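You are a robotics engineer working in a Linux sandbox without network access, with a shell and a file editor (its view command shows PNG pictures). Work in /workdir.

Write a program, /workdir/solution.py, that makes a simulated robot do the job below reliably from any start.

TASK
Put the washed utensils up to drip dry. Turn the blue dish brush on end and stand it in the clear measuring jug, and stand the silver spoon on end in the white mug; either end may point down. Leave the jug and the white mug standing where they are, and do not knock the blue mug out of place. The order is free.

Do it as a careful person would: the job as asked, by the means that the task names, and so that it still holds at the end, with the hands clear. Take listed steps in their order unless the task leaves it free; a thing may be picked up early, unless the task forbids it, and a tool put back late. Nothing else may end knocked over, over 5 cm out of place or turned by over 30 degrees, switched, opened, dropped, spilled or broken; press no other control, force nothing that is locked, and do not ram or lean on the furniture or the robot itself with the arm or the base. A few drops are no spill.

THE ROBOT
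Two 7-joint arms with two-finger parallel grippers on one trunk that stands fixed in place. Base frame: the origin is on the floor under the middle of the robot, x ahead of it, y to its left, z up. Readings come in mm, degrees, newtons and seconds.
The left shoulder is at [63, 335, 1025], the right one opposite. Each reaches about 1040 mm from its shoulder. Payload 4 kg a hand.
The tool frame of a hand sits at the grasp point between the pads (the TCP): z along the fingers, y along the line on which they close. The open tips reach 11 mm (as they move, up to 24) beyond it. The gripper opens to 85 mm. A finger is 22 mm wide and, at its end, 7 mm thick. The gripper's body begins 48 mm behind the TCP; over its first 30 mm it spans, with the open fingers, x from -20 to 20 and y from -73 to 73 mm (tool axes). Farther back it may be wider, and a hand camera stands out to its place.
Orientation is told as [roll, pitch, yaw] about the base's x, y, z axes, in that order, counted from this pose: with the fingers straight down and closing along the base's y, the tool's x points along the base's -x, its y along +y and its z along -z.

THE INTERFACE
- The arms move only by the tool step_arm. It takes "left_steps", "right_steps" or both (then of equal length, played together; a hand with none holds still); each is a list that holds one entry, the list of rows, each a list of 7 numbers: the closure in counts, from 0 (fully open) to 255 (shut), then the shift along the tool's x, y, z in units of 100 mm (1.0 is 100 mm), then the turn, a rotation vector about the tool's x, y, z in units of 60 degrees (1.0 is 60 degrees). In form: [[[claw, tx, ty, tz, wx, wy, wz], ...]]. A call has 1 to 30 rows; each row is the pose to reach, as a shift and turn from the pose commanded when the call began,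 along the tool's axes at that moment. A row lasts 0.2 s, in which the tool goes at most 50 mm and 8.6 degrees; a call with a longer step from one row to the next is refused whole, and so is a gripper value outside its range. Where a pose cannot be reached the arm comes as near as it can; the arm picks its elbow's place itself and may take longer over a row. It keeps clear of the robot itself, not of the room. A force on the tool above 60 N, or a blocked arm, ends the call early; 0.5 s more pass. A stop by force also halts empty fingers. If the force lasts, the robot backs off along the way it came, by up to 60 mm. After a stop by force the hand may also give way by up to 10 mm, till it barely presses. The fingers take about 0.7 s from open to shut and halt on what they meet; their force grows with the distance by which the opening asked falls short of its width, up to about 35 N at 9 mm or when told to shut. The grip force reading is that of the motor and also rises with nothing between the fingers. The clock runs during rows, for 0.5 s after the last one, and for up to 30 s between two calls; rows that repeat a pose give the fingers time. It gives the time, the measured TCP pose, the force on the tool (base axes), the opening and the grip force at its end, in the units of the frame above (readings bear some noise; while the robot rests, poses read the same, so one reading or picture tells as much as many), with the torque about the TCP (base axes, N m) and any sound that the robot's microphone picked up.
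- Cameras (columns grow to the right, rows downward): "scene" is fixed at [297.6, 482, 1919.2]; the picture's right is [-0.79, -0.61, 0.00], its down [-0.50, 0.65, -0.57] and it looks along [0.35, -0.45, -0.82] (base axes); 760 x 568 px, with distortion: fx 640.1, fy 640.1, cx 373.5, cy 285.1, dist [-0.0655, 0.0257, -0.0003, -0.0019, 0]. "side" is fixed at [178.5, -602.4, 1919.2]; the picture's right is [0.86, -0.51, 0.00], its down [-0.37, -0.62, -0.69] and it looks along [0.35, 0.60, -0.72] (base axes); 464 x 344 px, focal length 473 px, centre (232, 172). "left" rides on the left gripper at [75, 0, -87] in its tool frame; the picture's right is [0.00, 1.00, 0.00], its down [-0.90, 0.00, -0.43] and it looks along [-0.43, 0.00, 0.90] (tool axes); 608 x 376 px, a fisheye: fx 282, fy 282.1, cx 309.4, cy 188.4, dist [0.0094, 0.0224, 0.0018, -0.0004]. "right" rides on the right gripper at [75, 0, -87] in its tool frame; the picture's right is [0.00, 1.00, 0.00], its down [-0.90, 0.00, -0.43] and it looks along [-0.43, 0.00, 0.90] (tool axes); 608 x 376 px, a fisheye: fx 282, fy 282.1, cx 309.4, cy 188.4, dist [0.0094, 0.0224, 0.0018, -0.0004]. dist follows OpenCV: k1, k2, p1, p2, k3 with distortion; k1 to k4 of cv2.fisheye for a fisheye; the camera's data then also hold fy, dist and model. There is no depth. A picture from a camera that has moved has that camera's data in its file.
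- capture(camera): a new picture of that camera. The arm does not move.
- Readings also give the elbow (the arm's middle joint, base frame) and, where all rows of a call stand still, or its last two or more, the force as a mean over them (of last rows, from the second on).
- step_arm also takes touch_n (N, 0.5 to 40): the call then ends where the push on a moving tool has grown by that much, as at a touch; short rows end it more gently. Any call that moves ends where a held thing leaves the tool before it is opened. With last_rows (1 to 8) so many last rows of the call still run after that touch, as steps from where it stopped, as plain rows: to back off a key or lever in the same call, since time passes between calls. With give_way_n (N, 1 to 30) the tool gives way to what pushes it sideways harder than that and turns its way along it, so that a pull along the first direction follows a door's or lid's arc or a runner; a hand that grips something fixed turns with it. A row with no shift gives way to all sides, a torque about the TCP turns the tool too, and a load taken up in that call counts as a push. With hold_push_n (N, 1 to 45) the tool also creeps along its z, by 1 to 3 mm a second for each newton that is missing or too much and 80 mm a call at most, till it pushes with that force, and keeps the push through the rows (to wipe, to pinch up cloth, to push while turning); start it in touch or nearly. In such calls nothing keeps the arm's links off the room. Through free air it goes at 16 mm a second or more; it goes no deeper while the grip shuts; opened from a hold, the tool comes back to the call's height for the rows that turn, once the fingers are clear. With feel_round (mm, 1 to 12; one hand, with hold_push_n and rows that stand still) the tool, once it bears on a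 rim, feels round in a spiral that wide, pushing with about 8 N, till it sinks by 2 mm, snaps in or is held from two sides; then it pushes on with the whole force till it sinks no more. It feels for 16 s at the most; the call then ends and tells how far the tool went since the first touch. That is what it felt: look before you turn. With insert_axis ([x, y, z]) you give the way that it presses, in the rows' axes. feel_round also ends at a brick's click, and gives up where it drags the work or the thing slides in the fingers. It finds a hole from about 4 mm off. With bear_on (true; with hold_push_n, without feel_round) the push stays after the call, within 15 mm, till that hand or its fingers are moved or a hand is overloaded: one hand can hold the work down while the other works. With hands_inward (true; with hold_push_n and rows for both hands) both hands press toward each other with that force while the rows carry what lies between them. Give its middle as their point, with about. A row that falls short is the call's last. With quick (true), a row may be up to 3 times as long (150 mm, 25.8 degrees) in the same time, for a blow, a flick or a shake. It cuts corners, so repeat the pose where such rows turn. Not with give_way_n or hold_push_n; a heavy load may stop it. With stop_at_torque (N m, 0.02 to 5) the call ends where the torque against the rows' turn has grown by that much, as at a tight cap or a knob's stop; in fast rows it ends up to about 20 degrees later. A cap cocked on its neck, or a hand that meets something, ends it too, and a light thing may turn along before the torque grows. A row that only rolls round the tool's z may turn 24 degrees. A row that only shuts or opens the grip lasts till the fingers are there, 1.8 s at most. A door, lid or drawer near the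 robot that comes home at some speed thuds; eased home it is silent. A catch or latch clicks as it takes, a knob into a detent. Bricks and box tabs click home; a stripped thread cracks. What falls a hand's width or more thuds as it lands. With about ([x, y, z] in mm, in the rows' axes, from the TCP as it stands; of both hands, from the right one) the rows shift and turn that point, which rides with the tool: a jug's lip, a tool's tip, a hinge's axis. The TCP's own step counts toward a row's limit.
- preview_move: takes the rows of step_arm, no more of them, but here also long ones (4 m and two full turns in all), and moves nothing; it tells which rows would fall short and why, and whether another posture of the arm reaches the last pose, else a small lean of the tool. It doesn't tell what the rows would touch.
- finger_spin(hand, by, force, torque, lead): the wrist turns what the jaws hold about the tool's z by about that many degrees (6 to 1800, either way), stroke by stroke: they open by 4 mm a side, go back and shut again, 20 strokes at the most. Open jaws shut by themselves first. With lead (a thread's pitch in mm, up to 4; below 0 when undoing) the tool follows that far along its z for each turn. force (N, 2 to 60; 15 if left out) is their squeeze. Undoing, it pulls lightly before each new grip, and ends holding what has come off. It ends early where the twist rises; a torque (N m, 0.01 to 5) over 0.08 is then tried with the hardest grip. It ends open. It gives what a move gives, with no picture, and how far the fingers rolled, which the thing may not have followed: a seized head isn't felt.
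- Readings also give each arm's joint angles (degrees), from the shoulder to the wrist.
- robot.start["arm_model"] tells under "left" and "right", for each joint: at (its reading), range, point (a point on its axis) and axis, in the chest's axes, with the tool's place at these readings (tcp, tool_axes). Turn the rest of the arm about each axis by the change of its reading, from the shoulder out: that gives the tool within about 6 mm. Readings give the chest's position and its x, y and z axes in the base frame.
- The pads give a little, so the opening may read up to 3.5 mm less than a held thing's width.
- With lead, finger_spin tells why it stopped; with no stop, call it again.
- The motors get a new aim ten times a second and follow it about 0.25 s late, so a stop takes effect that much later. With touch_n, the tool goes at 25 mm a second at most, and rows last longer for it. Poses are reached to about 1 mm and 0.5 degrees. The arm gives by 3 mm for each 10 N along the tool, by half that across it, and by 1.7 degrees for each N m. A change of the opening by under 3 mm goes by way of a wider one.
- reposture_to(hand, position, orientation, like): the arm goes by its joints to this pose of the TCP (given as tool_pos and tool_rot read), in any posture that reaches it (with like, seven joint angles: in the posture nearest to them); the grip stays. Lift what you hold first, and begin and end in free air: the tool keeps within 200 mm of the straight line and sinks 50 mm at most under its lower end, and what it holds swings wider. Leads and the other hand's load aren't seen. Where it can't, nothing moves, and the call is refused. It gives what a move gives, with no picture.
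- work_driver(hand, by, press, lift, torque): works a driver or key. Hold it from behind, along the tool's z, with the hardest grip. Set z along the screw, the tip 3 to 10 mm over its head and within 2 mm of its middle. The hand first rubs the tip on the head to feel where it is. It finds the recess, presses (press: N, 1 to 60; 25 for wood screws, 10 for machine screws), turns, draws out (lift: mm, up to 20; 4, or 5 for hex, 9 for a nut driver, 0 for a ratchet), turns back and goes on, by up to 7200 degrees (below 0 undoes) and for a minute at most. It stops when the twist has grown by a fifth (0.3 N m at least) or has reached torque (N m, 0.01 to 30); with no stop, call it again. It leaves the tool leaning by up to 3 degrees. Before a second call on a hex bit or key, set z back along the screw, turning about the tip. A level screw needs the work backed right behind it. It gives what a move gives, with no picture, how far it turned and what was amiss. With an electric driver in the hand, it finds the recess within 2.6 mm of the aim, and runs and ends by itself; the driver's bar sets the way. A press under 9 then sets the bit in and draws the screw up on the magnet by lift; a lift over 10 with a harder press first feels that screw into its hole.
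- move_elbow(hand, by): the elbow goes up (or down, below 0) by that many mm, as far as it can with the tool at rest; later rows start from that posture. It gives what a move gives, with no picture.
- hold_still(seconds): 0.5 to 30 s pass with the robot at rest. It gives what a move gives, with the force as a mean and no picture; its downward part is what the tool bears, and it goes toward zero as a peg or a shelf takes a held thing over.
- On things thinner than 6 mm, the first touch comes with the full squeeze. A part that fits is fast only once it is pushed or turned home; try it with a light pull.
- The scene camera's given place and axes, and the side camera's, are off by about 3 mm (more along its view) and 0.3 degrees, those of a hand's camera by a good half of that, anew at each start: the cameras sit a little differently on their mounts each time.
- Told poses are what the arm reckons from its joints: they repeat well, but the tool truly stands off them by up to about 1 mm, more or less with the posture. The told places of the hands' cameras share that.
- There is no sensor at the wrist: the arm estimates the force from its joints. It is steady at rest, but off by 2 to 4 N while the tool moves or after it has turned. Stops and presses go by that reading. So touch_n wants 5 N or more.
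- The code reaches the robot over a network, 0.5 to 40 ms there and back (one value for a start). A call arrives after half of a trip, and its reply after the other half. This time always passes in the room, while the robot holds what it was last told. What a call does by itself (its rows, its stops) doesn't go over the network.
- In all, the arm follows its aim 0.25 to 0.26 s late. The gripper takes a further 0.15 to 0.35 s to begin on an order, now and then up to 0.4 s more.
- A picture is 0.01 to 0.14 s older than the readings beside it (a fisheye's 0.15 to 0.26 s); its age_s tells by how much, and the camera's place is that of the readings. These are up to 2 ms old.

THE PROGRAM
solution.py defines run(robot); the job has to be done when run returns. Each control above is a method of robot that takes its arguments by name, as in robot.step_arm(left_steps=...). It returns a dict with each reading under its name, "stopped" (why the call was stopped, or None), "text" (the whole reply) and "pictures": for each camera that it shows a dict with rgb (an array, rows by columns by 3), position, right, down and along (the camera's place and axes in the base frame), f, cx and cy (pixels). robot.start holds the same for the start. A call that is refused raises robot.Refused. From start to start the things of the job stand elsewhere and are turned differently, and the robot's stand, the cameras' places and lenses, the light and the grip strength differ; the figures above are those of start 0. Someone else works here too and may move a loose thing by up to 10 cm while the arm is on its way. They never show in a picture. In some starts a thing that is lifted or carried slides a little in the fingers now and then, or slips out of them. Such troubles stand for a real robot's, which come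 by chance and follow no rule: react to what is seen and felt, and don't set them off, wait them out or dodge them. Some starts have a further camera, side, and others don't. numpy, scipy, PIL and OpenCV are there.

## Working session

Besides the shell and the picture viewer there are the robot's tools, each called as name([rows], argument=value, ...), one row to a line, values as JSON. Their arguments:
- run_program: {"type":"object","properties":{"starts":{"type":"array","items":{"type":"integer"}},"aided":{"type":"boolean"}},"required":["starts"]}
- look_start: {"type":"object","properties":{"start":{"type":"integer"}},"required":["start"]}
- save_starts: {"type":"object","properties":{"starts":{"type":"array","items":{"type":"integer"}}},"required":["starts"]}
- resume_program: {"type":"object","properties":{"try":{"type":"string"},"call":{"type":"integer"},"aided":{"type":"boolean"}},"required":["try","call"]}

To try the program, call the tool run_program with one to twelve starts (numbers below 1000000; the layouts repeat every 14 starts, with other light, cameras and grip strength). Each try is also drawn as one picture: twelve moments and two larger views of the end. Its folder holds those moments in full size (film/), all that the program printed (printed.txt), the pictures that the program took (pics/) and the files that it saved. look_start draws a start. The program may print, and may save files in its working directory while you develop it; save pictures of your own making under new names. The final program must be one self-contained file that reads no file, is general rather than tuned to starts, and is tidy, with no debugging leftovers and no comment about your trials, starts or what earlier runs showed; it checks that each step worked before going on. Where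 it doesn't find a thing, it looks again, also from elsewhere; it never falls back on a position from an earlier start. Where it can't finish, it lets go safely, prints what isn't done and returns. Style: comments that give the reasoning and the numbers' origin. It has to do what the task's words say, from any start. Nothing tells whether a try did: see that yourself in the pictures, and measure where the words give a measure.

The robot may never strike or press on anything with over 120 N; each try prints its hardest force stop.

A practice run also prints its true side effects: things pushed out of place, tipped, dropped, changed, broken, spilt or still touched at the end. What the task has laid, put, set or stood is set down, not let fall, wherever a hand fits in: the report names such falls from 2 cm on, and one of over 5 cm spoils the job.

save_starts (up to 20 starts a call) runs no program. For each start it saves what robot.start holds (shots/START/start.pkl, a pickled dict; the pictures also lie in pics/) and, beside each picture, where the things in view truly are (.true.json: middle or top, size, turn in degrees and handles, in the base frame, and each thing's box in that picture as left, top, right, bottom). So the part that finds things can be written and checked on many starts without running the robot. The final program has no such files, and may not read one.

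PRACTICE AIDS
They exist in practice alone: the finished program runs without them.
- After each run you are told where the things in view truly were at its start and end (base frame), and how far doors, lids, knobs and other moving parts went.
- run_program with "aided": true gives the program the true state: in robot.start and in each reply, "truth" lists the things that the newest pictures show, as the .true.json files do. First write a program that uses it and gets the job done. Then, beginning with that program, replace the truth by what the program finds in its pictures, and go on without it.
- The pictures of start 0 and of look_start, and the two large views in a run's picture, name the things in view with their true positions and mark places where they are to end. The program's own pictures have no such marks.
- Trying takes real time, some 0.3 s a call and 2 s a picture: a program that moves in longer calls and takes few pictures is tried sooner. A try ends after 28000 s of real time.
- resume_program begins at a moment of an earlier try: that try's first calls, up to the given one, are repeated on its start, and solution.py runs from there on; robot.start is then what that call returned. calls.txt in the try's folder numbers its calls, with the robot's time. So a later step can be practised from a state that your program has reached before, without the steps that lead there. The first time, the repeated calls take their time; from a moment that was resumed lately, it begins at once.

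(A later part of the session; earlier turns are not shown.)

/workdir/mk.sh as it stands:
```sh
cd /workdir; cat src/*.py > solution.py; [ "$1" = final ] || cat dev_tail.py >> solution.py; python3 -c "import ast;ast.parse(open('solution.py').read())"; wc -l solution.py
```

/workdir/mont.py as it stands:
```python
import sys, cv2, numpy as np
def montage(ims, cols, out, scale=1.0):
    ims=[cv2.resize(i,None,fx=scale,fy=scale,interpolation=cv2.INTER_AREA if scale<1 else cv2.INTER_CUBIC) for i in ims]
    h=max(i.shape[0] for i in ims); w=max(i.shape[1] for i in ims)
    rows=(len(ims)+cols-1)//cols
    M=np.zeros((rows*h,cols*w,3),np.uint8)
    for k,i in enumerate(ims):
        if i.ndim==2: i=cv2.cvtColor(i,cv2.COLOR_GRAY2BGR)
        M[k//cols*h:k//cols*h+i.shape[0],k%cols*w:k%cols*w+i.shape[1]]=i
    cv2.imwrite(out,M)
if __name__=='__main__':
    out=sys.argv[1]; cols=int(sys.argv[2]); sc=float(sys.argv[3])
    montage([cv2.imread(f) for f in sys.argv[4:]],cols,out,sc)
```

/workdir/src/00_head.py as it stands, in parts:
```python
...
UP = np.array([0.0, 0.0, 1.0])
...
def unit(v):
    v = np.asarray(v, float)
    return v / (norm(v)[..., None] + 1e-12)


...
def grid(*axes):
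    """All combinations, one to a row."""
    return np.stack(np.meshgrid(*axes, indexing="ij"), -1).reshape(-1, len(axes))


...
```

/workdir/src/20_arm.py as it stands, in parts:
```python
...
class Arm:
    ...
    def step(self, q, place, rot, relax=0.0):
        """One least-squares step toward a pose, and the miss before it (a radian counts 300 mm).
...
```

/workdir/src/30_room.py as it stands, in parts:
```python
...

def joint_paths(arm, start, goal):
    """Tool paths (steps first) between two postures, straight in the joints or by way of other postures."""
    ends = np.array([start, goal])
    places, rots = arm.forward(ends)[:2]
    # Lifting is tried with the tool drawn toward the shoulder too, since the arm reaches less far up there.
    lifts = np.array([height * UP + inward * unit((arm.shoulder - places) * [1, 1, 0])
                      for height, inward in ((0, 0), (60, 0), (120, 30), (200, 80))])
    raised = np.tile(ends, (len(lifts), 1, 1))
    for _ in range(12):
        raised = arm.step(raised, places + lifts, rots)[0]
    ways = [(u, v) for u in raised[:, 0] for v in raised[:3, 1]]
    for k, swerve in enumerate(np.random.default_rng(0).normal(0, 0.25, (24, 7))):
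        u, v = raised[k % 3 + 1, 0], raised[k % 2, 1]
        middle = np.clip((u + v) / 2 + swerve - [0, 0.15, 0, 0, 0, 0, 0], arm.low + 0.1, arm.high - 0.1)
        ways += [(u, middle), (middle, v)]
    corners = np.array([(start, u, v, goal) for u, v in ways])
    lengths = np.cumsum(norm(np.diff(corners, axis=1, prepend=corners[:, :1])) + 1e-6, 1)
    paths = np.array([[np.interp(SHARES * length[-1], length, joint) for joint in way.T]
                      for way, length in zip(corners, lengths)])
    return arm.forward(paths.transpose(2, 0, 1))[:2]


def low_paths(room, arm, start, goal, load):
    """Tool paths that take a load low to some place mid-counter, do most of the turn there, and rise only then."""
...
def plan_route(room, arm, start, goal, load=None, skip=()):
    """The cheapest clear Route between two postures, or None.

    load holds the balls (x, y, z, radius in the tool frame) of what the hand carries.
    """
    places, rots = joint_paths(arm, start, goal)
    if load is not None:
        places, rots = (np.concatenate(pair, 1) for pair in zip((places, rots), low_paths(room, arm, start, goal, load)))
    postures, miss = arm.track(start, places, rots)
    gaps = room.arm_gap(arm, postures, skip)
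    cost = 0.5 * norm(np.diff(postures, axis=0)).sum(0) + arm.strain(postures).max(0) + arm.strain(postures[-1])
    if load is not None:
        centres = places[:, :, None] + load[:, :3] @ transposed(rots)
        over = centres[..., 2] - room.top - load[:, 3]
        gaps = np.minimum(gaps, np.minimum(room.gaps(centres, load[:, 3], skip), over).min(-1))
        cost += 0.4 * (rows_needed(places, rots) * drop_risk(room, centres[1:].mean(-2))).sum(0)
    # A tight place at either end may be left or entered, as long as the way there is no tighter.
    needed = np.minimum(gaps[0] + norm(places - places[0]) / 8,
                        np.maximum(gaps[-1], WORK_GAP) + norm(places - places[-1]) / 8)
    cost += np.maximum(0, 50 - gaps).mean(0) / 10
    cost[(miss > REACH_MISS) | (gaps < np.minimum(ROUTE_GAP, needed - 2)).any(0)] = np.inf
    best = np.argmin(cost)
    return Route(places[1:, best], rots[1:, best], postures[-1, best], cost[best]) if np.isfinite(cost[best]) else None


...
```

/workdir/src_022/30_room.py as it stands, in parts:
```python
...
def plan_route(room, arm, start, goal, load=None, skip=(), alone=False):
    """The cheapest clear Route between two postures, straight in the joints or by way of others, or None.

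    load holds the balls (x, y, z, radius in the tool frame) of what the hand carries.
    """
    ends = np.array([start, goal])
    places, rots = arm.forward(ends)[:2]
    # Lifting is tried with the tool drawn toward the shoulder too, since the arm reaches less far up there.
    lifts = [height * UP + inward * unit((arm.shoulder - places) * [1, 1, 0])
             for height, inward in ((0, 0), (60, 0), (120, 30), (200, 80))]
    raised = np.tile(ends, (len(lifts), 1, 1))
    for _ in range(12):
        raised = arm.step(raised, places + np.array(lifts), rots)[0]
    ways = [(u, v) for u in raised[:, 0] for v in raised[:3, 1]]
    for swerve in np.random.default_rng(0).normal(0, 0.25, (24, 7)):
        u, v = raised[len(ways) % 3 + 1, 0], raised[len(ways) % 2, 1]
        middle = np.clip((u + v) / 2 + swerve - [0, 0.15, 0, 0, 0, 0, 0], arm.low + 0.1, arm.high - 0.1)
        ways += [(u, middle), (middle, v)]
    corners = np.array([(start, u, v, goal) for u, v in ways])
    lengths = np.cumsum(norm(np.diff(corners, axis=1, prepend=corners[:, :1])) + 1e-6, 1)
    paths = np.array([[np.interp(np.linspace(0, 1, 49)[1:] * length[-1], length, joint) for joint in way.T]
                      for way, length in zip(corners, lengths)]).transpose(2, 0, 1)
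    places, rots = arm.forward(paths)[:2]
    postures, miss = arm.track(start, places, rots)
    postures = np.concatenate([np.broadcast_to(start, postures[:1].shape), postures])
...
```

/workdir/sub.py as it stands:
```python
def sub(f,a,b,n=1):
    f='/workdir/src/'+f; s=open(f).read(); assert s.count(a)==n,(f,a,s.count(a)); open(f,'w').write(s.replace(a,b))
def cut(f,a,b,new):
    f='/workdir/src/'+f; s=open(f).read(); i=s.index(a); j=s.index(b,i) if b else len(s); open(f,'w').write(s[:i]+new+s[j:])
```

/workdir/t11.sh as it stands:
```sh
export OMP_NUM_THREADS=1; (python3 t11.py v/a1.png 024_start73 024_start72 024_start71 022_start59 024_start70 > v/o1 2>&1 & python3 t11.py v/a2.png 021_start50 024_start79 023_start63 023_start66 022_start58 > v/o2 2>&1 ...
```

```bash
cd /workdir && cat > ed.py <<'EOF'
from sub import *
f='src/30_room.py'
sub(f,'''def joint_paths(arm, start, goal):
    """Tool paths (steps first) between two postures, straight in the joints or by way of other postures."""
''','''def joint_paths(arm, start, goal, toward=None):
    """Tool paths (steps first) between two postures, straight in the joints or by way of other postures.

    With toward, ways that swing toward this place are among them.
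    """
''')
sub(f,'''    lifts = np.array([height * UP + inward * unit((arm.shoulder - places) * [1, 1, 0])
                      for height, inward in ((0, 0), (60, 0), (120, 30), (200, 80))])
    raised = np.tile(ends, (len(lifts), 1, 1))
    for _ in range(12):
        raised = arm.step(raised, places + lifts, rots)[0]
    ways = [(u, v) for u in raised[:, 0] for v in raised[:3, 1]]
''','''    lifts = [height * UP + inward * unit((arm.shoulder - places) * [1, 1, 0])
             for height, inward in ((0, 0), (60, 0), (120, 30), (200, 80))]
    if toward is not None:
        lifts += [height * UP + aside * unit((toward - places) * [1, 1, 0]) for height, aside in grid((0, 50), (70, 140))]
    raised = np.tile(ends, (len(lifts), 1, 1))
    for _ in range(12):
        raised = arm.step(raised, places + np.array(lifts), rots)[0]
    ways = [(u, v) for u in raised[:, 0] for v in np.delete(raised[:, 1], 3, axis=0)]
''')
sub(f,'''    places, rots = joint_paths(arm, start, goal)
    if load is not None:
        places, rots = (np.concatenate(pair, 1) for pair in zip((places, rots), low_paths(room, arm, start, goal, load)))
''','''    if load is None:
        places, rots = joint_paths(arm, start, goal)
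    else:
        kinds = joint_paths(arm, start, goal, room.counter.middle), low_paths(room, arm, start, goal, load)
        places, rots = (np.concatenate(parts, 1) for parts in zip(*kinds))
''')
EOF
python3 ed.py && sh mk.sh && time sh t11.sh; cat t11.py
```

```text
from lib import *
from t6 import build
import itertools
ims=[]; tot=[]
for f in sys.argv[2:]:
    d=pickle.load(open('runs/%s/data.pkl'%f,'rb')); room,L=build(d,min(i for i,s in enumerate(d) if s['tag']=='take')); LINK.latest=d[0]['latest']; C=room.counter
    px=lambda p:(int((C.middle[1]+380-p[1])*.4),int((C.middle[0]+380-p[0])*.4))
    im=np.full((290,300,3),255,np.uint8)
    for m,col in((C.likely,235),(C.sure,205)):
        for p in C.plane[::2,::2][m[::2,::2]>0]: cv2.circle(im,px(p),1,(col,)*3,-1)
    for th,ps in room.posts.items():
        for x,y,r,h in ps: cv2.circle(im,px((x,y)),int(r*.4),(255,120,60),1)
    out=f
    for u in (BRUSH,SPOON):
      lying=L[u]
      for leg in range(2):
        for w in itertools.islice(plan_ways(room,u,lying,[]),10):
            _,lifted,c=reach_costs(room,w.arm,u,lying,w.grip); h=grip_poses(u,lying,910,w.grip)[2]; r=plan_carry(room,w.arm,u,h,lifted[0],w.spot,w.grip)
            if r: break
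        cs=r.places[:,None]+h.load(u)[:,:3]@transposed(r.rots); c=cs.mean(1)
        for k in range(0,48,6): cv2.line(im,px(cs[k,0]),px(cs[k,-1]),(0,0,220) if u is SPOON else (0,140,0),1,cv2.LINE_AA)
        cv2.polylines(im,[np.array([px(p) for p in c])],False,(0,0,0),1,cv2.LINE_AA)
        out+=' | %s h%s in%s'%(u.name[0],(cs[::12,:,2].min(1)-910).round().astype(int).tolist(),C.inland(c[::12]).round().astype(int).tolist()); tot.append((u is SPOON,drop_risk(room,c).mean()) if 'drop_risk' in globals() else (0,0))
        if w.spot is None: break
        lying=w.spot; room.set_lying(u,lying)
      room.set_standing(u)
    print(out,flush=True); cv2.putText(im,f[-2:],(5,20),0,.6,(0,0,0)); ims.append(im)
montage(ims,5,sys.argv[1])
print('risk brush %.3f spoon %.3f'%tuple(np.mean([r for s,r in tot if s==k]) for k in (0,1)))Traceback (most recent call last):
  File "/workdir/ed.py", line 3, in <module>
    sub(f,'''def joint_paths(arm, start, goal):
    ~~~^^^^^^^^^^^^^^^^^^^^^^^^^^^^^^^^^^^^^^^^
        """Tool paths (steps first) between two postures, straight in the joints or by way of other postures."""
        ^^^^^^^^^^^^^^^^^^^^^^^^^^^^^^^^^^^^^^^^^^^^^^^^^^^^^^^^^^^^^^^^^^^^^^^^^^^^^^^^^^^^^^^^^^^^^^^^^^^^^^^^
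    ...<4 lines>...
        """
        ^^^
    ''')
    ^^^^
  File "/workdir/sub.py", line 2, in sub
    f='/workdir/src/'+f; s=open(f).read(); assert s.count(a)==n,(f,a,s.count(a)); open(f,'w').write(s.replace(a,b))
                           ~~~~^^^
FileNotFoundError: [Errno 2] No such file or directory: '/workdir/src/src/30_room.py'
```

View /workdir/v/a.png

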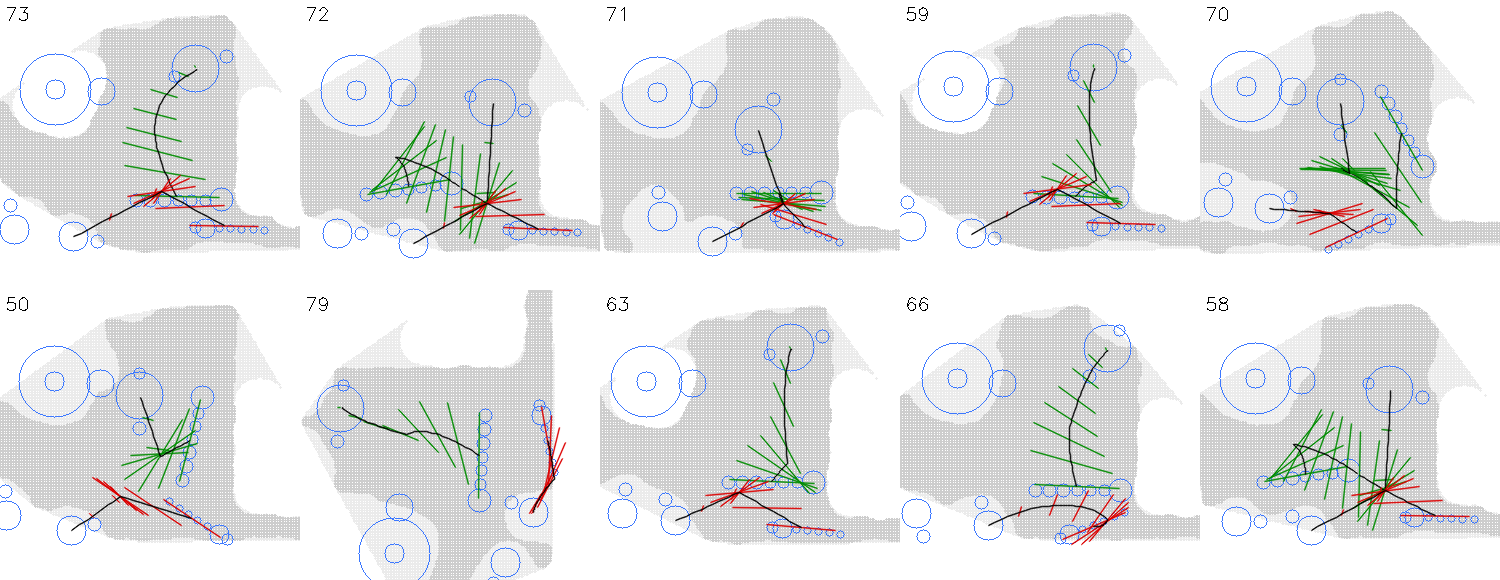

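```bash
cd /workdir && sed -i "s#f='src/30_room.py'#f='30_room.py'#" ed.py && python3 ed.py && sh mk.sh && time sh t11.sh
```

```text
1810 solution.py
024_start73 | d h[52, 78, 92, 189] in[130, 172, 152, 159] | s h[41, 69, 42, 136] in[53, 111, 106, 178]
024_start72 | d h[48, 138, 192, 114] in[133, 180, 198, 188] | d h[44, 78, 109, 191] in[164, 182, 213, 210] | s h[38, 43, 38, 95] in[48, 122, 122, 112]
024_start71 | d h[43, 54, 125, 199] in[140, 120, 120, 134] | s h[43, 55, 43, 120] in[64, 94, 100, 112]
022_start59 | d h[51, 78, 91, 188] in[134, 174, 155, 169] | s h[41, 68, 43, 137] in[56, 113, 106, 177]
024_start70 | d h[50, 155, 148, 111] in[66, 85, 142, 196] | d h[43, 54, 125, 199] in[202, 190, 192, 206] | s h[38, 44, 38, 95] in[42, 94, 94, 94]
risk brush 0.482 spoon 0.448
021_start50 | d h[40, 40, 54, 142] in[110, 184, 184, 190] | s h[39, 42, 85, 133] in[56, 104, 104, 92]
024_start79 | d h[43, 58, 97, 186] in[184, 194, 178, 158] | s h[48, 80, 110, 174] in[18, 70, 140, 128]
023_start63 | d h[52, 94, 103, 186] in[143, 166, 173, 154] | s h[41, 78, 42, 134] in[46, 126, 100, 188]
023_start66 | d h[50, 145, 256, 246] in[132, 170, 161, 92] | s h[50, 45, 43, 120] in[38, 62, 114, 126]
022_start58 | d h[48, 138, 193, 114] in[135, 182, 201, 190] | d h[44, 78, 110, 194] in[164, 181, 213, 204] | s h[38, 43, 38, 95] in[50, 121, 119, 112]
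risk brush 0.566 spoon 0.563
real	0m46.161s
user	1m27.818s
sys	0m2.816s
```

View /workdir/v/a.png

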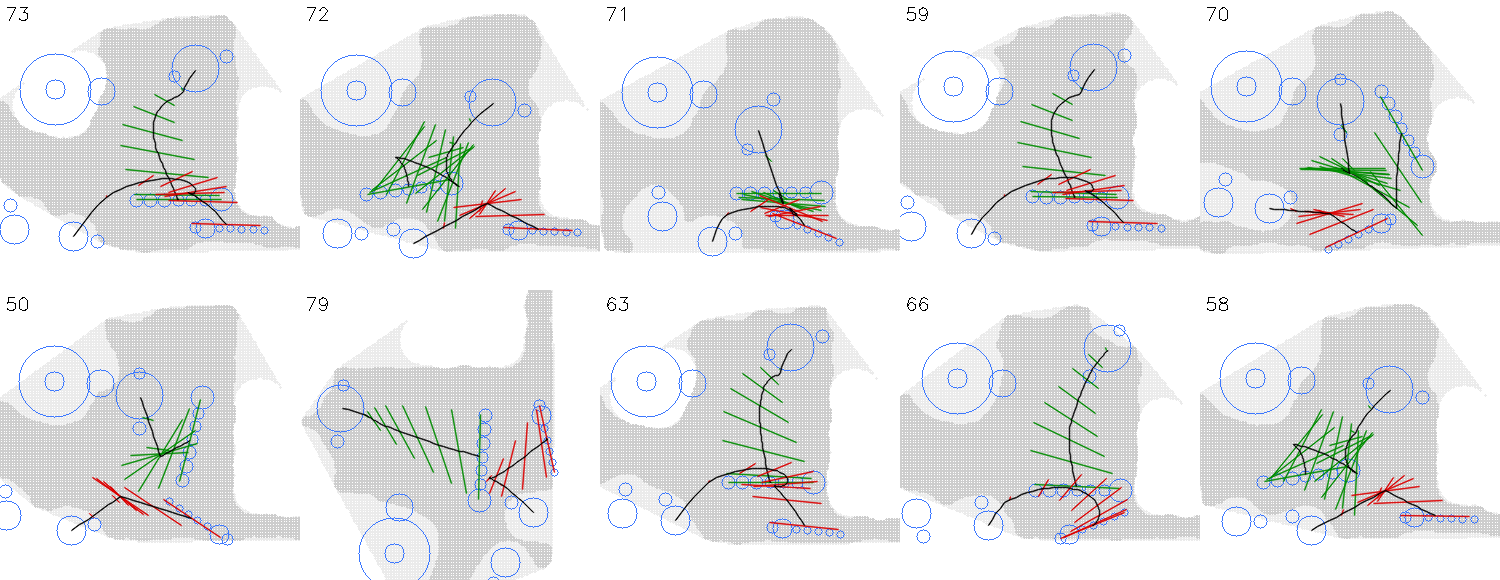

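run_program(starts=[73,79,46,74,75,76,77,78], aided=true)

```text
start 73: the program ran to its end; ended at 264 s after 133 calls; force stops 0; side effects: none; picture: runs/025_start73/film.png
truly, at the start (base frame, mm): dish brush middle [616.0, -120.0, 930.0], turned -90.0 degrees; measuring jug middle [946.0, -172.0, 982.0], turned -64.0 degrees; spoon middle [541.0, -235.0, 919.0], turned 88.0 degrees; mug middle [519.0, 133.0, 957.0], turned -102.0 degrees; mug middle [561.0, 300.0, 957.0], turned 10.0 degrees
truly, at the end (base frame, mm): dish brush middle [977.0, -143.0, 1035.0], turned -155.0 degrees; measuring jug middle [946.0, -171.0, 982.0], turned -64.0 degrees; spoon middle [551.0, 152.0, 993.0], turned 175.0 degrees; mug middle [519.0, 133.0, 957.0], turned -102.0 degrees; mug middle [561.0, 300.0, 957.0], turned 10.0 degrees
truly, parts that move: kettle lid turns from 0 (shut) to 82 (open) degrees: -0 at the start, -0 to -0 on the way, -0 at the end; kettle switch turns from 0 (shut) to 14 (open) degrees: 0 at the start, 0 to 0 on the way, 0 at the end; tap spout turns from 0 (shut) to 60 (open) degrees: 0 at the start, 0 to 0 on the way, 0 at the end; top sink unit drawer slides from 0 (shut) to 475 (open) mm: 0 at the start, 0 to 0 on the way, 0 at the end; second sink unit drawer slides from 0 (shut) to 475 (open) mm: 0 at the start, 0 to 0 on the way, 0 at the end
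   #4 vessel err measuring jug [6. 4.]
   #4d 0.84e5 #4s 0.43e3 top910 #6d 0.66e3 WAY 3.4r x-53 t12 s-1 #7d 0.67e2 touch-19 top909.7 w24.8 #8held2 0.79tip3 d11/2 sl-0 touch-14 #11std 0.88 t159
   #13s 0.58e2 WAY 3.0r x-26 t12 s1 #14s 0.49e3 touch-21 top909.8 w9.6 #15held2 0.63tip2 d4/2 sl-0 touch-18 #18sts 0.60 t249
Done: the dish brush is standing in the measuring jug.
Done: the spoon is standing in the white mug.
   #20std 0.87

start 79: the program ran to its end; ended at 247 s after 133 calls; force stops 0; side effects: none; picture: runs/025_start79/film.png
truly, at the start (base frame, mm): dish brush middle [567.0, 377.0, 930.0], turned 177.0 degrees; measuring jug middle [695.0, 723.0, 982.0], turned 171.0 degrees; spoon middle [635.0, 202.0, 919.0], turned 12.0 degrees; mug middle [456.0, 256.0, 957.0], turned 69.0 degrees; mug middle [308.0, 318.0, 957.0], turned 153.0 degrees; kettle lid middle [355.0, 591.0, 1125.0], turned to -0.0 degrees (shut 0.0, open 82.0); kettle middle [383.0, 590.0, 1024.0], turned 0.0 degrees; kettle switch middle [407.0, 493.0, 948.0], turned to 0.0 degrees (shut 0.0, open 14.0); kettle base middle [352.0, 590.0, 921.0], turned 0.0 degrees
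truly, at the end (base frame, mm): dish brush middle [750.0, 711.0, 1023.0], turned -172.0 degrees; measuring jug middle [695.0, 723.0, 982.0], turned 171.0 degrees; spoon middle [448.0, 266.0, 993.0], turned -86.0 degrees; mug middle [456.0, 256.0, 957.0], turned 69.0 degrees; mug middle [308.0, 318.0, 957.0], turned 153.0 degrees; kettle lid middle [355.0, 591.0, 1125.0], turned to -0.0 degrees (shut 0.0, open 82.0); kettle middle [383.0, 590.0, 1024.0], turned 0.0 degrees; kettle switch middle [407.0, 493.0, 948.0], turned to 0.0 degrees (shut 0.0, open 14.0); kettle base middle [352.0, 590.0, 921.0], turned 0.0 degrees
truly, parts that move: kettle lid turns from 0 (shut) to 82 (open) degrees: -0 at the start, -0 to -0 on the way, -0 at the end; kettle switch turns from 0 (shut) to 14 (open) degrees: 0 at the start, 0 to 0 on the way, 0 at the end; tap spout turns from 0 (shut) to 60 (open) degrees: 0 at the start, 0 to 0 on the way, 0 at the end; top sink unit drawer slides from 0 (shut) to 475 (open) mm: 0 at the start, 0 to 0 on the way, 0 at the end; second sink unit drawer slides from 0 (shut) to 475 (open) mm: 0 at the start, 0 to 0 on the way, 0 at the end
   #5 no measuring jug
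   #4d 0.84e5 #4s 0.55e3 top912 norouter #7d 0.49e17 WAY 4.7l x-53 t12 s-1 #8d 0.43e17 touch-18 top909.6 w24.9 noaim #9held4 0.53tip6 d12/4 sl0 touch-19 #12std 0.50 t142
   norouter norouter #14s 0.52e2 WAY 2.9r x-26 t22 s1 #15s 0.50e2 touch-21 top909.6 w9.9 noroutel #16held2 0.59tip2 d3/3 sl0 touch-18 #19sts 0.55 t229
Done: the dish brush is standing in the measuring jug.
Done: the spoon is standing in the white mug.
   #21std 0.50

start 46: the program ran to its end; ended at 396 s after 207 calls; force stops 0; side effects: none; picture: runs/025_start46/film.png
truly, at the start (base frame, mm): dish brush middle [662.0, -77.0, 930.0], turned -93.0 degrees; measuring jug middle [859.0, -78.0, 982.0], turned 160.0 degrees; spoon middle [548.0, -177.0, 919.0], turned 98.0 degrees; mug middle [552.0, 60.0, 957.0], turned -60.0 degrees; mug middle [612.0, 283.0, 957.0], turned -107.0 degrees
truly, at the end (base frame, mm): dish brush middle [906.0, -66.0, 1034.0], turned -155.0 degrees; measuring jug middle [859.0, -78.0, 982.0], turned 161.0 degrees; spoon middle [576.0, 66.0, 1000.0], turned 159.0 degrees; mug middle [552.0, 60.0, 957.0], turned -60.0 degrees; mug middle [612.0, 283.0, 957.0], turned -107.0 degrees
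truly, parts that move: kettle lid turns from 0 (shut) to 82 (open) degrees: -0 at the start, -0 to -0 on the way, -0 at the end; kettle switch turns from 0 (shut) to 14 (open) degrees: 0 at the start, 0 to 0 on the way, 0 at the end; top sink unit drawer slides from 0 (shut) to 475 (open) mm: 0 at the start, 0 to 0 on the way, 0 at the end; second sink unit drawer slides from 0 (shut) to 475 (open) mm: 0 at the start, 0 to 0 on the way, 0 at the end; tap spout turns from 0 (shut) to 60 (open) degrees: 0 at the start, 0 to 0 on the way, 0 at the end
   #4d 0.79e2 #4s 0.57e3 top910 #6d 0.54e4 WAY 7.7l x40 t30 s1 RELAY k0 #7d 0.59e4 touch-20 top909.8 w17.7 STOP stopped in row 10 (left hand): the held thing left the tool; SLIP h139/158 in136 went93 t109
Setback: the dish brush slipped out of the fingers
   #10d 0.62e5 WAY 4.0r x-53 t22 s-1 #11d 0.52e12 touch-21 top910.3 w24.8 #12held2 0.77tip3 d12/1 sl0 touch-19 #15std 0.81 t208
   #17s 0.56e3 WAY 3.0r x-26 t12 s1 #18s 0.42e3 t240
Setback: the spoon is no longer where it was
   #20s 0.52e7 WAY 4.3r x-26 t12 s1 #21s 0.40e1 touch-20 top910.4 w2.8 STOP stopped in row 7 (right hand): the held thing left the tool; SLIP h58/97 in104 went57 t291
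Setback: the spoon slipped out of the fingers
   #24s 0.57e3 WAY 4.5r x-38 t12 s1 #25s 0.49e1 touch-20 top910.1 w10.8 #26held2 0.68tip11 d8/10 sl0 touch-11 #29sts 0.63 t381
Done: the dish brush is standing in the measuring jug.
Done: the spoon is standing in the white mug.
   #31std 0.83

start 74: the program ran to its end; ended at 294 s after 149 calls; force stops 0; side effects: none; picture: runs/025_start74/film.png
truly, at the start (base frame, mm): dish brush middle [662.0, -77.0, 930.0], turned -93.0 degrees; measuring jug middle [859.0, -78.0, 982.0], turned 160.0 degrees; spoon middle [548.0, -177.0, 919.0], turned 98.0 degrees; mug middle [552.0, 60.0, 957.0], turned -60.0 degrees; mug middle [612.0, 283.0, 957.0], turned -107.0 degrees
truly, at the end (base frame, mm): dish brush middle [911.0, -88.0, 1032.0], turned -176.0 degrees; measuring jug middle [860.0, -78.0, 982.0], turned 160.0 degrees; spoon middle [570.0, 70.0, 993.0], turned 164.0 degrees; mug middle [552.0, 60.0, 957.0], turned -60.0 degrees; mug middle [612.0, 283.0, 957.0], turned -107.0 degrees
truly, parts that move: kettle lid turns from 0 (shut) to 82 (open) degrees: -0 at the start, -0 to -0 on the way, -0 at the end; kettle switch turns from 0 (shut) to 14 (open) degrees: 0 at the start, 0 to 0 on the way, 0 at the end; top sink unit drawer slides from 0 (shut) to 475 (open) mm: 0 at the start, 0 to 0 on the way, 0 at the end; second sink unit drawer slides from 0 (shut) to 475 (open) mm: 0 at the start, 0 to 0 on the way, 0 at the end; tap spout turns from 0 (shut) to 60 (open) degrees: 0 at the start, 0 to 0 on the way, 0 at the end
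   #4d 0.87e4 #4s 0.46e3 top910 #6d 0.65e3 WAY 7.9l x-53 t12 s-1 #7d 0.61e3 touch-21 top910.1 w24.9 #8held2 0.78tip6 d4/5 sl-6 touch-14 #11std 0.65 t156
   #13s 0.53e2 WAY 3.0r x-26 t12 s1 #14s 0.39e4 t186
Setback: the spoon is no longer where it was
   #16s 0.55e2 WAY 4.0r x-26 t12 s1 #17s 0.36e3 touch-19 top909.8 w9.7 #18held2 0.68tip2 d3/12 sl-0 touch-16 #21sts 0.65 t279
Done: the dish brush is standing in the measuring jug.
Done: the spoon is standing in the white mug.
   #23std 0.63

start 75: the program ran to its end; ended at 286 s after 148 calls; force stops 0; side effects: none; picture: runs/025_start75/film.png
truly, at the start (base frame, mm): dish brush middle [646.0, -9.0, 930.0], turned 91.0 degrees; measuring jug middle [805.0, -11.0, 982.0], turned 75.0 degrees; spoon middle [539.0, -107.0, 919.0], turned 77.0 degrees; mug middle [520.0, 81.0, 957.0], turned 160.0 degrees; mug middle [562.0, 345.0, 957.0], turned 4.0 degrees
truly, at the end (base frame, mm): dish brush middle [837.0, -33.0, 1034.0], turned 167.0 degrees; measuring jug middle [805.0, -11.0, 982.0], turned 75.0 degrees; spoon middle [563.0, 67.0, 993.0], turned 162.0 degrees; mug middle [520.0, 81.0, 957.0], turned 160.0 degrees; mug middle [562.0, 345.0, 957.0], turned 4.0 degrees
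truly, parts that move: kettle lid turns from 0 (shut) to 82 (open) degrees: -0 at the start, -0 to -0 on the way, -0 at the end; kettle switch turns from 0 (shut) to 14 (open) degrees: 0 at the start, 0 to 0 on the way, 0 at the end; top sink unit drawer slides from 0 (shut) to 475 (open) mm: 0 at the start, 0 to 0 on the way, 0 at the end; second sink unit drawer slides from 0 (shut) to 475 (open) mm: 0 at the start, 0 to 0 on the way, 0 at the end; tap spout turns from 0 (shut) to 60 (open) degrees: 0 at the start, 0 to 0 on the way, 0 at the end
   #4d 0.87e3 #4s 0.42e2 top912 #6d 0.70e5 WAY 2.8r x-53 t22 s-1 #7d 0.70e5 touch-18 top910.4 w24.8 #8held2 0.76tip3 d6/13 sl-0 touch-16 #11std 0.83 t151
   #13s 0.47e1 WAY 3.0r x-26 t22 s1 #14s 0.40e3 t179
Setback: the spoon is no longer where it was
   #16s 0.44e1 WAY 4.0r x-26 t22 s1 #17s 0.42e3 touch-20 top910.5 w9.9 #18held2 0.66tip2 d3/14 sl-0 touch-19 #21sts 0.60 t272
Done: the dish brush is standing in the measuring jug.
Done: the spoon is standing in the white mug.
   #23std 0.82

start 76: the program ran to its end; ended at 319 s after 161 calls; force stops 0; side effects: none; picture: runs/025_start76/film.png
truly, at the start (base frame, mm): dish brush middle [680.0, -39.0, 930.0], turned -90.0 degrees; measuring jug middle [861.0, -175.0, 982.0], turned -106.0 degrees; spoon middle [528.0, -68.0, 919.0], turned 111.0 degrees; mug middle [546.0, 128.0, 957.0], turned 168.0 degrees; mug middle [581.0, 265.0, 957.0], turned -46.0 degrees
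truly, at the end (base frame, mm): dish brush middle [903.0, -157.0, 1034.0], turned -167.0 degrees; measuring jug middle [861.0, -175.0, 982.0], turned -106.0 degrees; spoon middle [589.0, 130.0, 993.0], turned -176.0 degrees; mug middle [546.0, 128.0, 957.0], turned 168.0 degrees; mug middle [581.0, 265.0, 957.0], turned -46.0 degrees
truly, parts that move: kettle lid turns from 0 (shut) to 82 (open) degrees: -0 at the start, -0 to -0 on the way, -0 at the end; kettle switch turns from 0 (shut) to 14 (open) degrees: 0 at the start, 0 to 0 on the way, 0 at the end; tap spout turns from 0 (shut) to 60 (open) degrees: 0 at the start, 0 to 0 on the way, 0 at the end; top sink unit drawer slides from 0 (shut) to 475 (open) mm: 0 at the start, 0 to 0 on the way, 0 at the end; second sink unit drawer slides from 0 (shut) to 475 (open) mm: 0 at the start, 0 to 0 on the way, 0 at the end
   #4 vessel err white mug [1. 6.]
   #4 vessel err blue mug [2. 6.]
   #4d 0.85e7 #4s 0.47e4 top908 #6d 0.74e5 WAY 7.4l x40 t30 s1 RELAY k0 #7d 0.84e4 touch-21 top909.4 w17.2 touch-9 t109
   #9d 0.78e5 WAY 3.3r x-53 t12 s-1 #10d 0.63e5 touch-23 top910.5 w24.7 #11held2 0.74tip7 d11/5 sl0 touch-17 #14std 0.87 t213
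   #16s 0.49e3 WAY 3.0r x-26 t22 s1 #17s 0.49e2 touch-19 top910.5 w9.9 #18held2 0.68tip2 d2/3 sl0 touch-16 #21sts 0.55 t302
Done: the dish brush is standing in the measuring jug.
Done: the spoon is standing in the white mug.
   #23std 0.87

start 77: the program ran to its end; ended at 308 s after 162 calls; force stops 0; side effects: none; picture: runs/025_start77/film.png
truly, at the start (base frame, mm): dish brush middle [641.0, -120.0, 930.0], turned -90.0 degrees; measuring jug middle [983.0, -173.0, 982.0], turned -72.0 degrees; spoon middle [516.0, -198.0, 919.0], turned 85.0 degrees; mug middle [558.0, 133.0, 957.0], turned 27.0 degrees; mug middle [580.0, 257.0, 957.0], turned -9.0 degrees
truly, at the end (base frame, mm): dish brush middle [1016.0, -151.0, 1034.0], turned -168.0 degrees; measuring jug middle [984.0, -173.0, 982.0], turned -72.0 degrees; spoon middle [569.0, 124.0, 992.0], turned 179.0 degrees; mug middle [558.0, 133.0, 957.0], turned 27.0 degrees; mug middle [580.0, 257.0, 957.0], turned -9.0 degrees
truly, parts that move: kettle lid turns from 0 (shut) to 82 (open) degrees: -0 at the start, -0 to -0 on the way, -0 at the end; kettle switch turns from 0 (shut) to 14 (open) degrees: 0 at the start, 0 to 0 on the way, 0 at the end; tap spout turns from 0 (shut) to 60 (open) degrees: 0 at the start, 0 to 0 on the way, 0 at the end; top sink unit drawer slides from 0 (shut) to 475 (open) mm: 0 at the start, 0 to 0 on the way, 0 at the end; second sink unit drawer slides from 0 (shut) to 475 (open) mm: 0 at the start, 0 to 0 on the way, 0 at the end
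   #4 vessel err measuring jug [ 6. -2.]
   #4d 0.86e2 #4s 0.45e3 top910 #6d 0.81e2 WAY 7.4r x-70 t2 s-1 #7d 0.83e2 touch-19 top910.1 w24.7 #8held2 0.77tip4 d3/6 sl-0 touch-20 #11std 0.93 t156
   #13s 0.53e3 WAY 3.0r x-26 t12 s1 #14s 0.49e2 touch-20 SLIP h36/52 in28 went3 t199
Setback: the spoon slipped out of the fingers
   #17s 0.51e3 WAY 4.0r x-26 t12 s1 #18s 0.49e3 touch-20 top910.0 w9.9 noroutel #19held2 0.69tip14 d9/8 sl-0 touch-13 #22sts 0.64 t292
Done: the dish brush is standing in the measuring jug.
Done: the spoon is standing in the white mug.
   #24std 0.93

start 78: the program ran to its end; ended at 266 s after 135 calls; force stops 0; side effects: none; picture: runs/025_start78/film.png
truly, at the start (base frame, mm): dish brush middle [754.0, -107.0, 930.0], turned -13.0 degrees; measuring jug middle [835.0, 29.0, 982.0], turned 180.0 degrees; spoon middle [534.0, -125.0, 919.0], turned -124.0 degrees; mug middle [517.0, 179.0, 957.0], turned -72.0 degrees; mug middle [567.0, 360.0, 957.0], turned 4.0 degrees
truly, at the end (base frame, mm): dish brush middle [894.0, 30.0, 1032.0], turned -177.0 degrees; measuring jug middle [836.0, 29.0, 982.0], turned 180.0 degrees; spoon middle [533.0, 211.0, 993.0], turned -144.0 degrees; mug middle [517.0, 179.0, 957.0], turned -72.0 degrees; mug middle [567.0, 360.0, 957.0], turned 4.0 degrees
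truly, parts that move: kettle lid turns from 0 (shut) to 82 (open) degrees: -0 at the start, -0 to -0 on the way, -0 at the end; kettle switch turns from 0 (shut) to 14 (open) degrees: 0 at the start, 0 to 0 on the way, 0 at the end; top sink unit drawer slides from 0 (shut) to 475 (open) mm: 0 at the start, 0 to 0 on the way, 0 at the end; tap spout turns from 0 (shut) to 60 (open) degrees: 0 at the start, 0 to 0 on the way, 0 at the end; second sink unit drawer slides from 0 (shut) to 475 (open) mm: 0 at the start, 0 to 0 on the way, 0 at the end
   #4d 0.70e2 #4s 0.41e3 top908 #6d 0.76e5 WAY 4.9r x-53 t12 s-1 #7d 0.76e6 touch-23 top910.3 w24.8 #8held2 0.75tip5 d9/3 sl-0 touch-15 #11std 0.87 t154
   #13s 0.49e5 WAY 3.5l x-26 t22 s1 #14s 0.55e2 touch-19 top909.4 w10.0 #15held2 0.74tip2 d3/2 sl-0 touch-18 #18sts 0.67 t248
Done: the dish brush is standing in the measuring jug.
Done: the spoon is standing in the white mug.
   #20std 0.87
```

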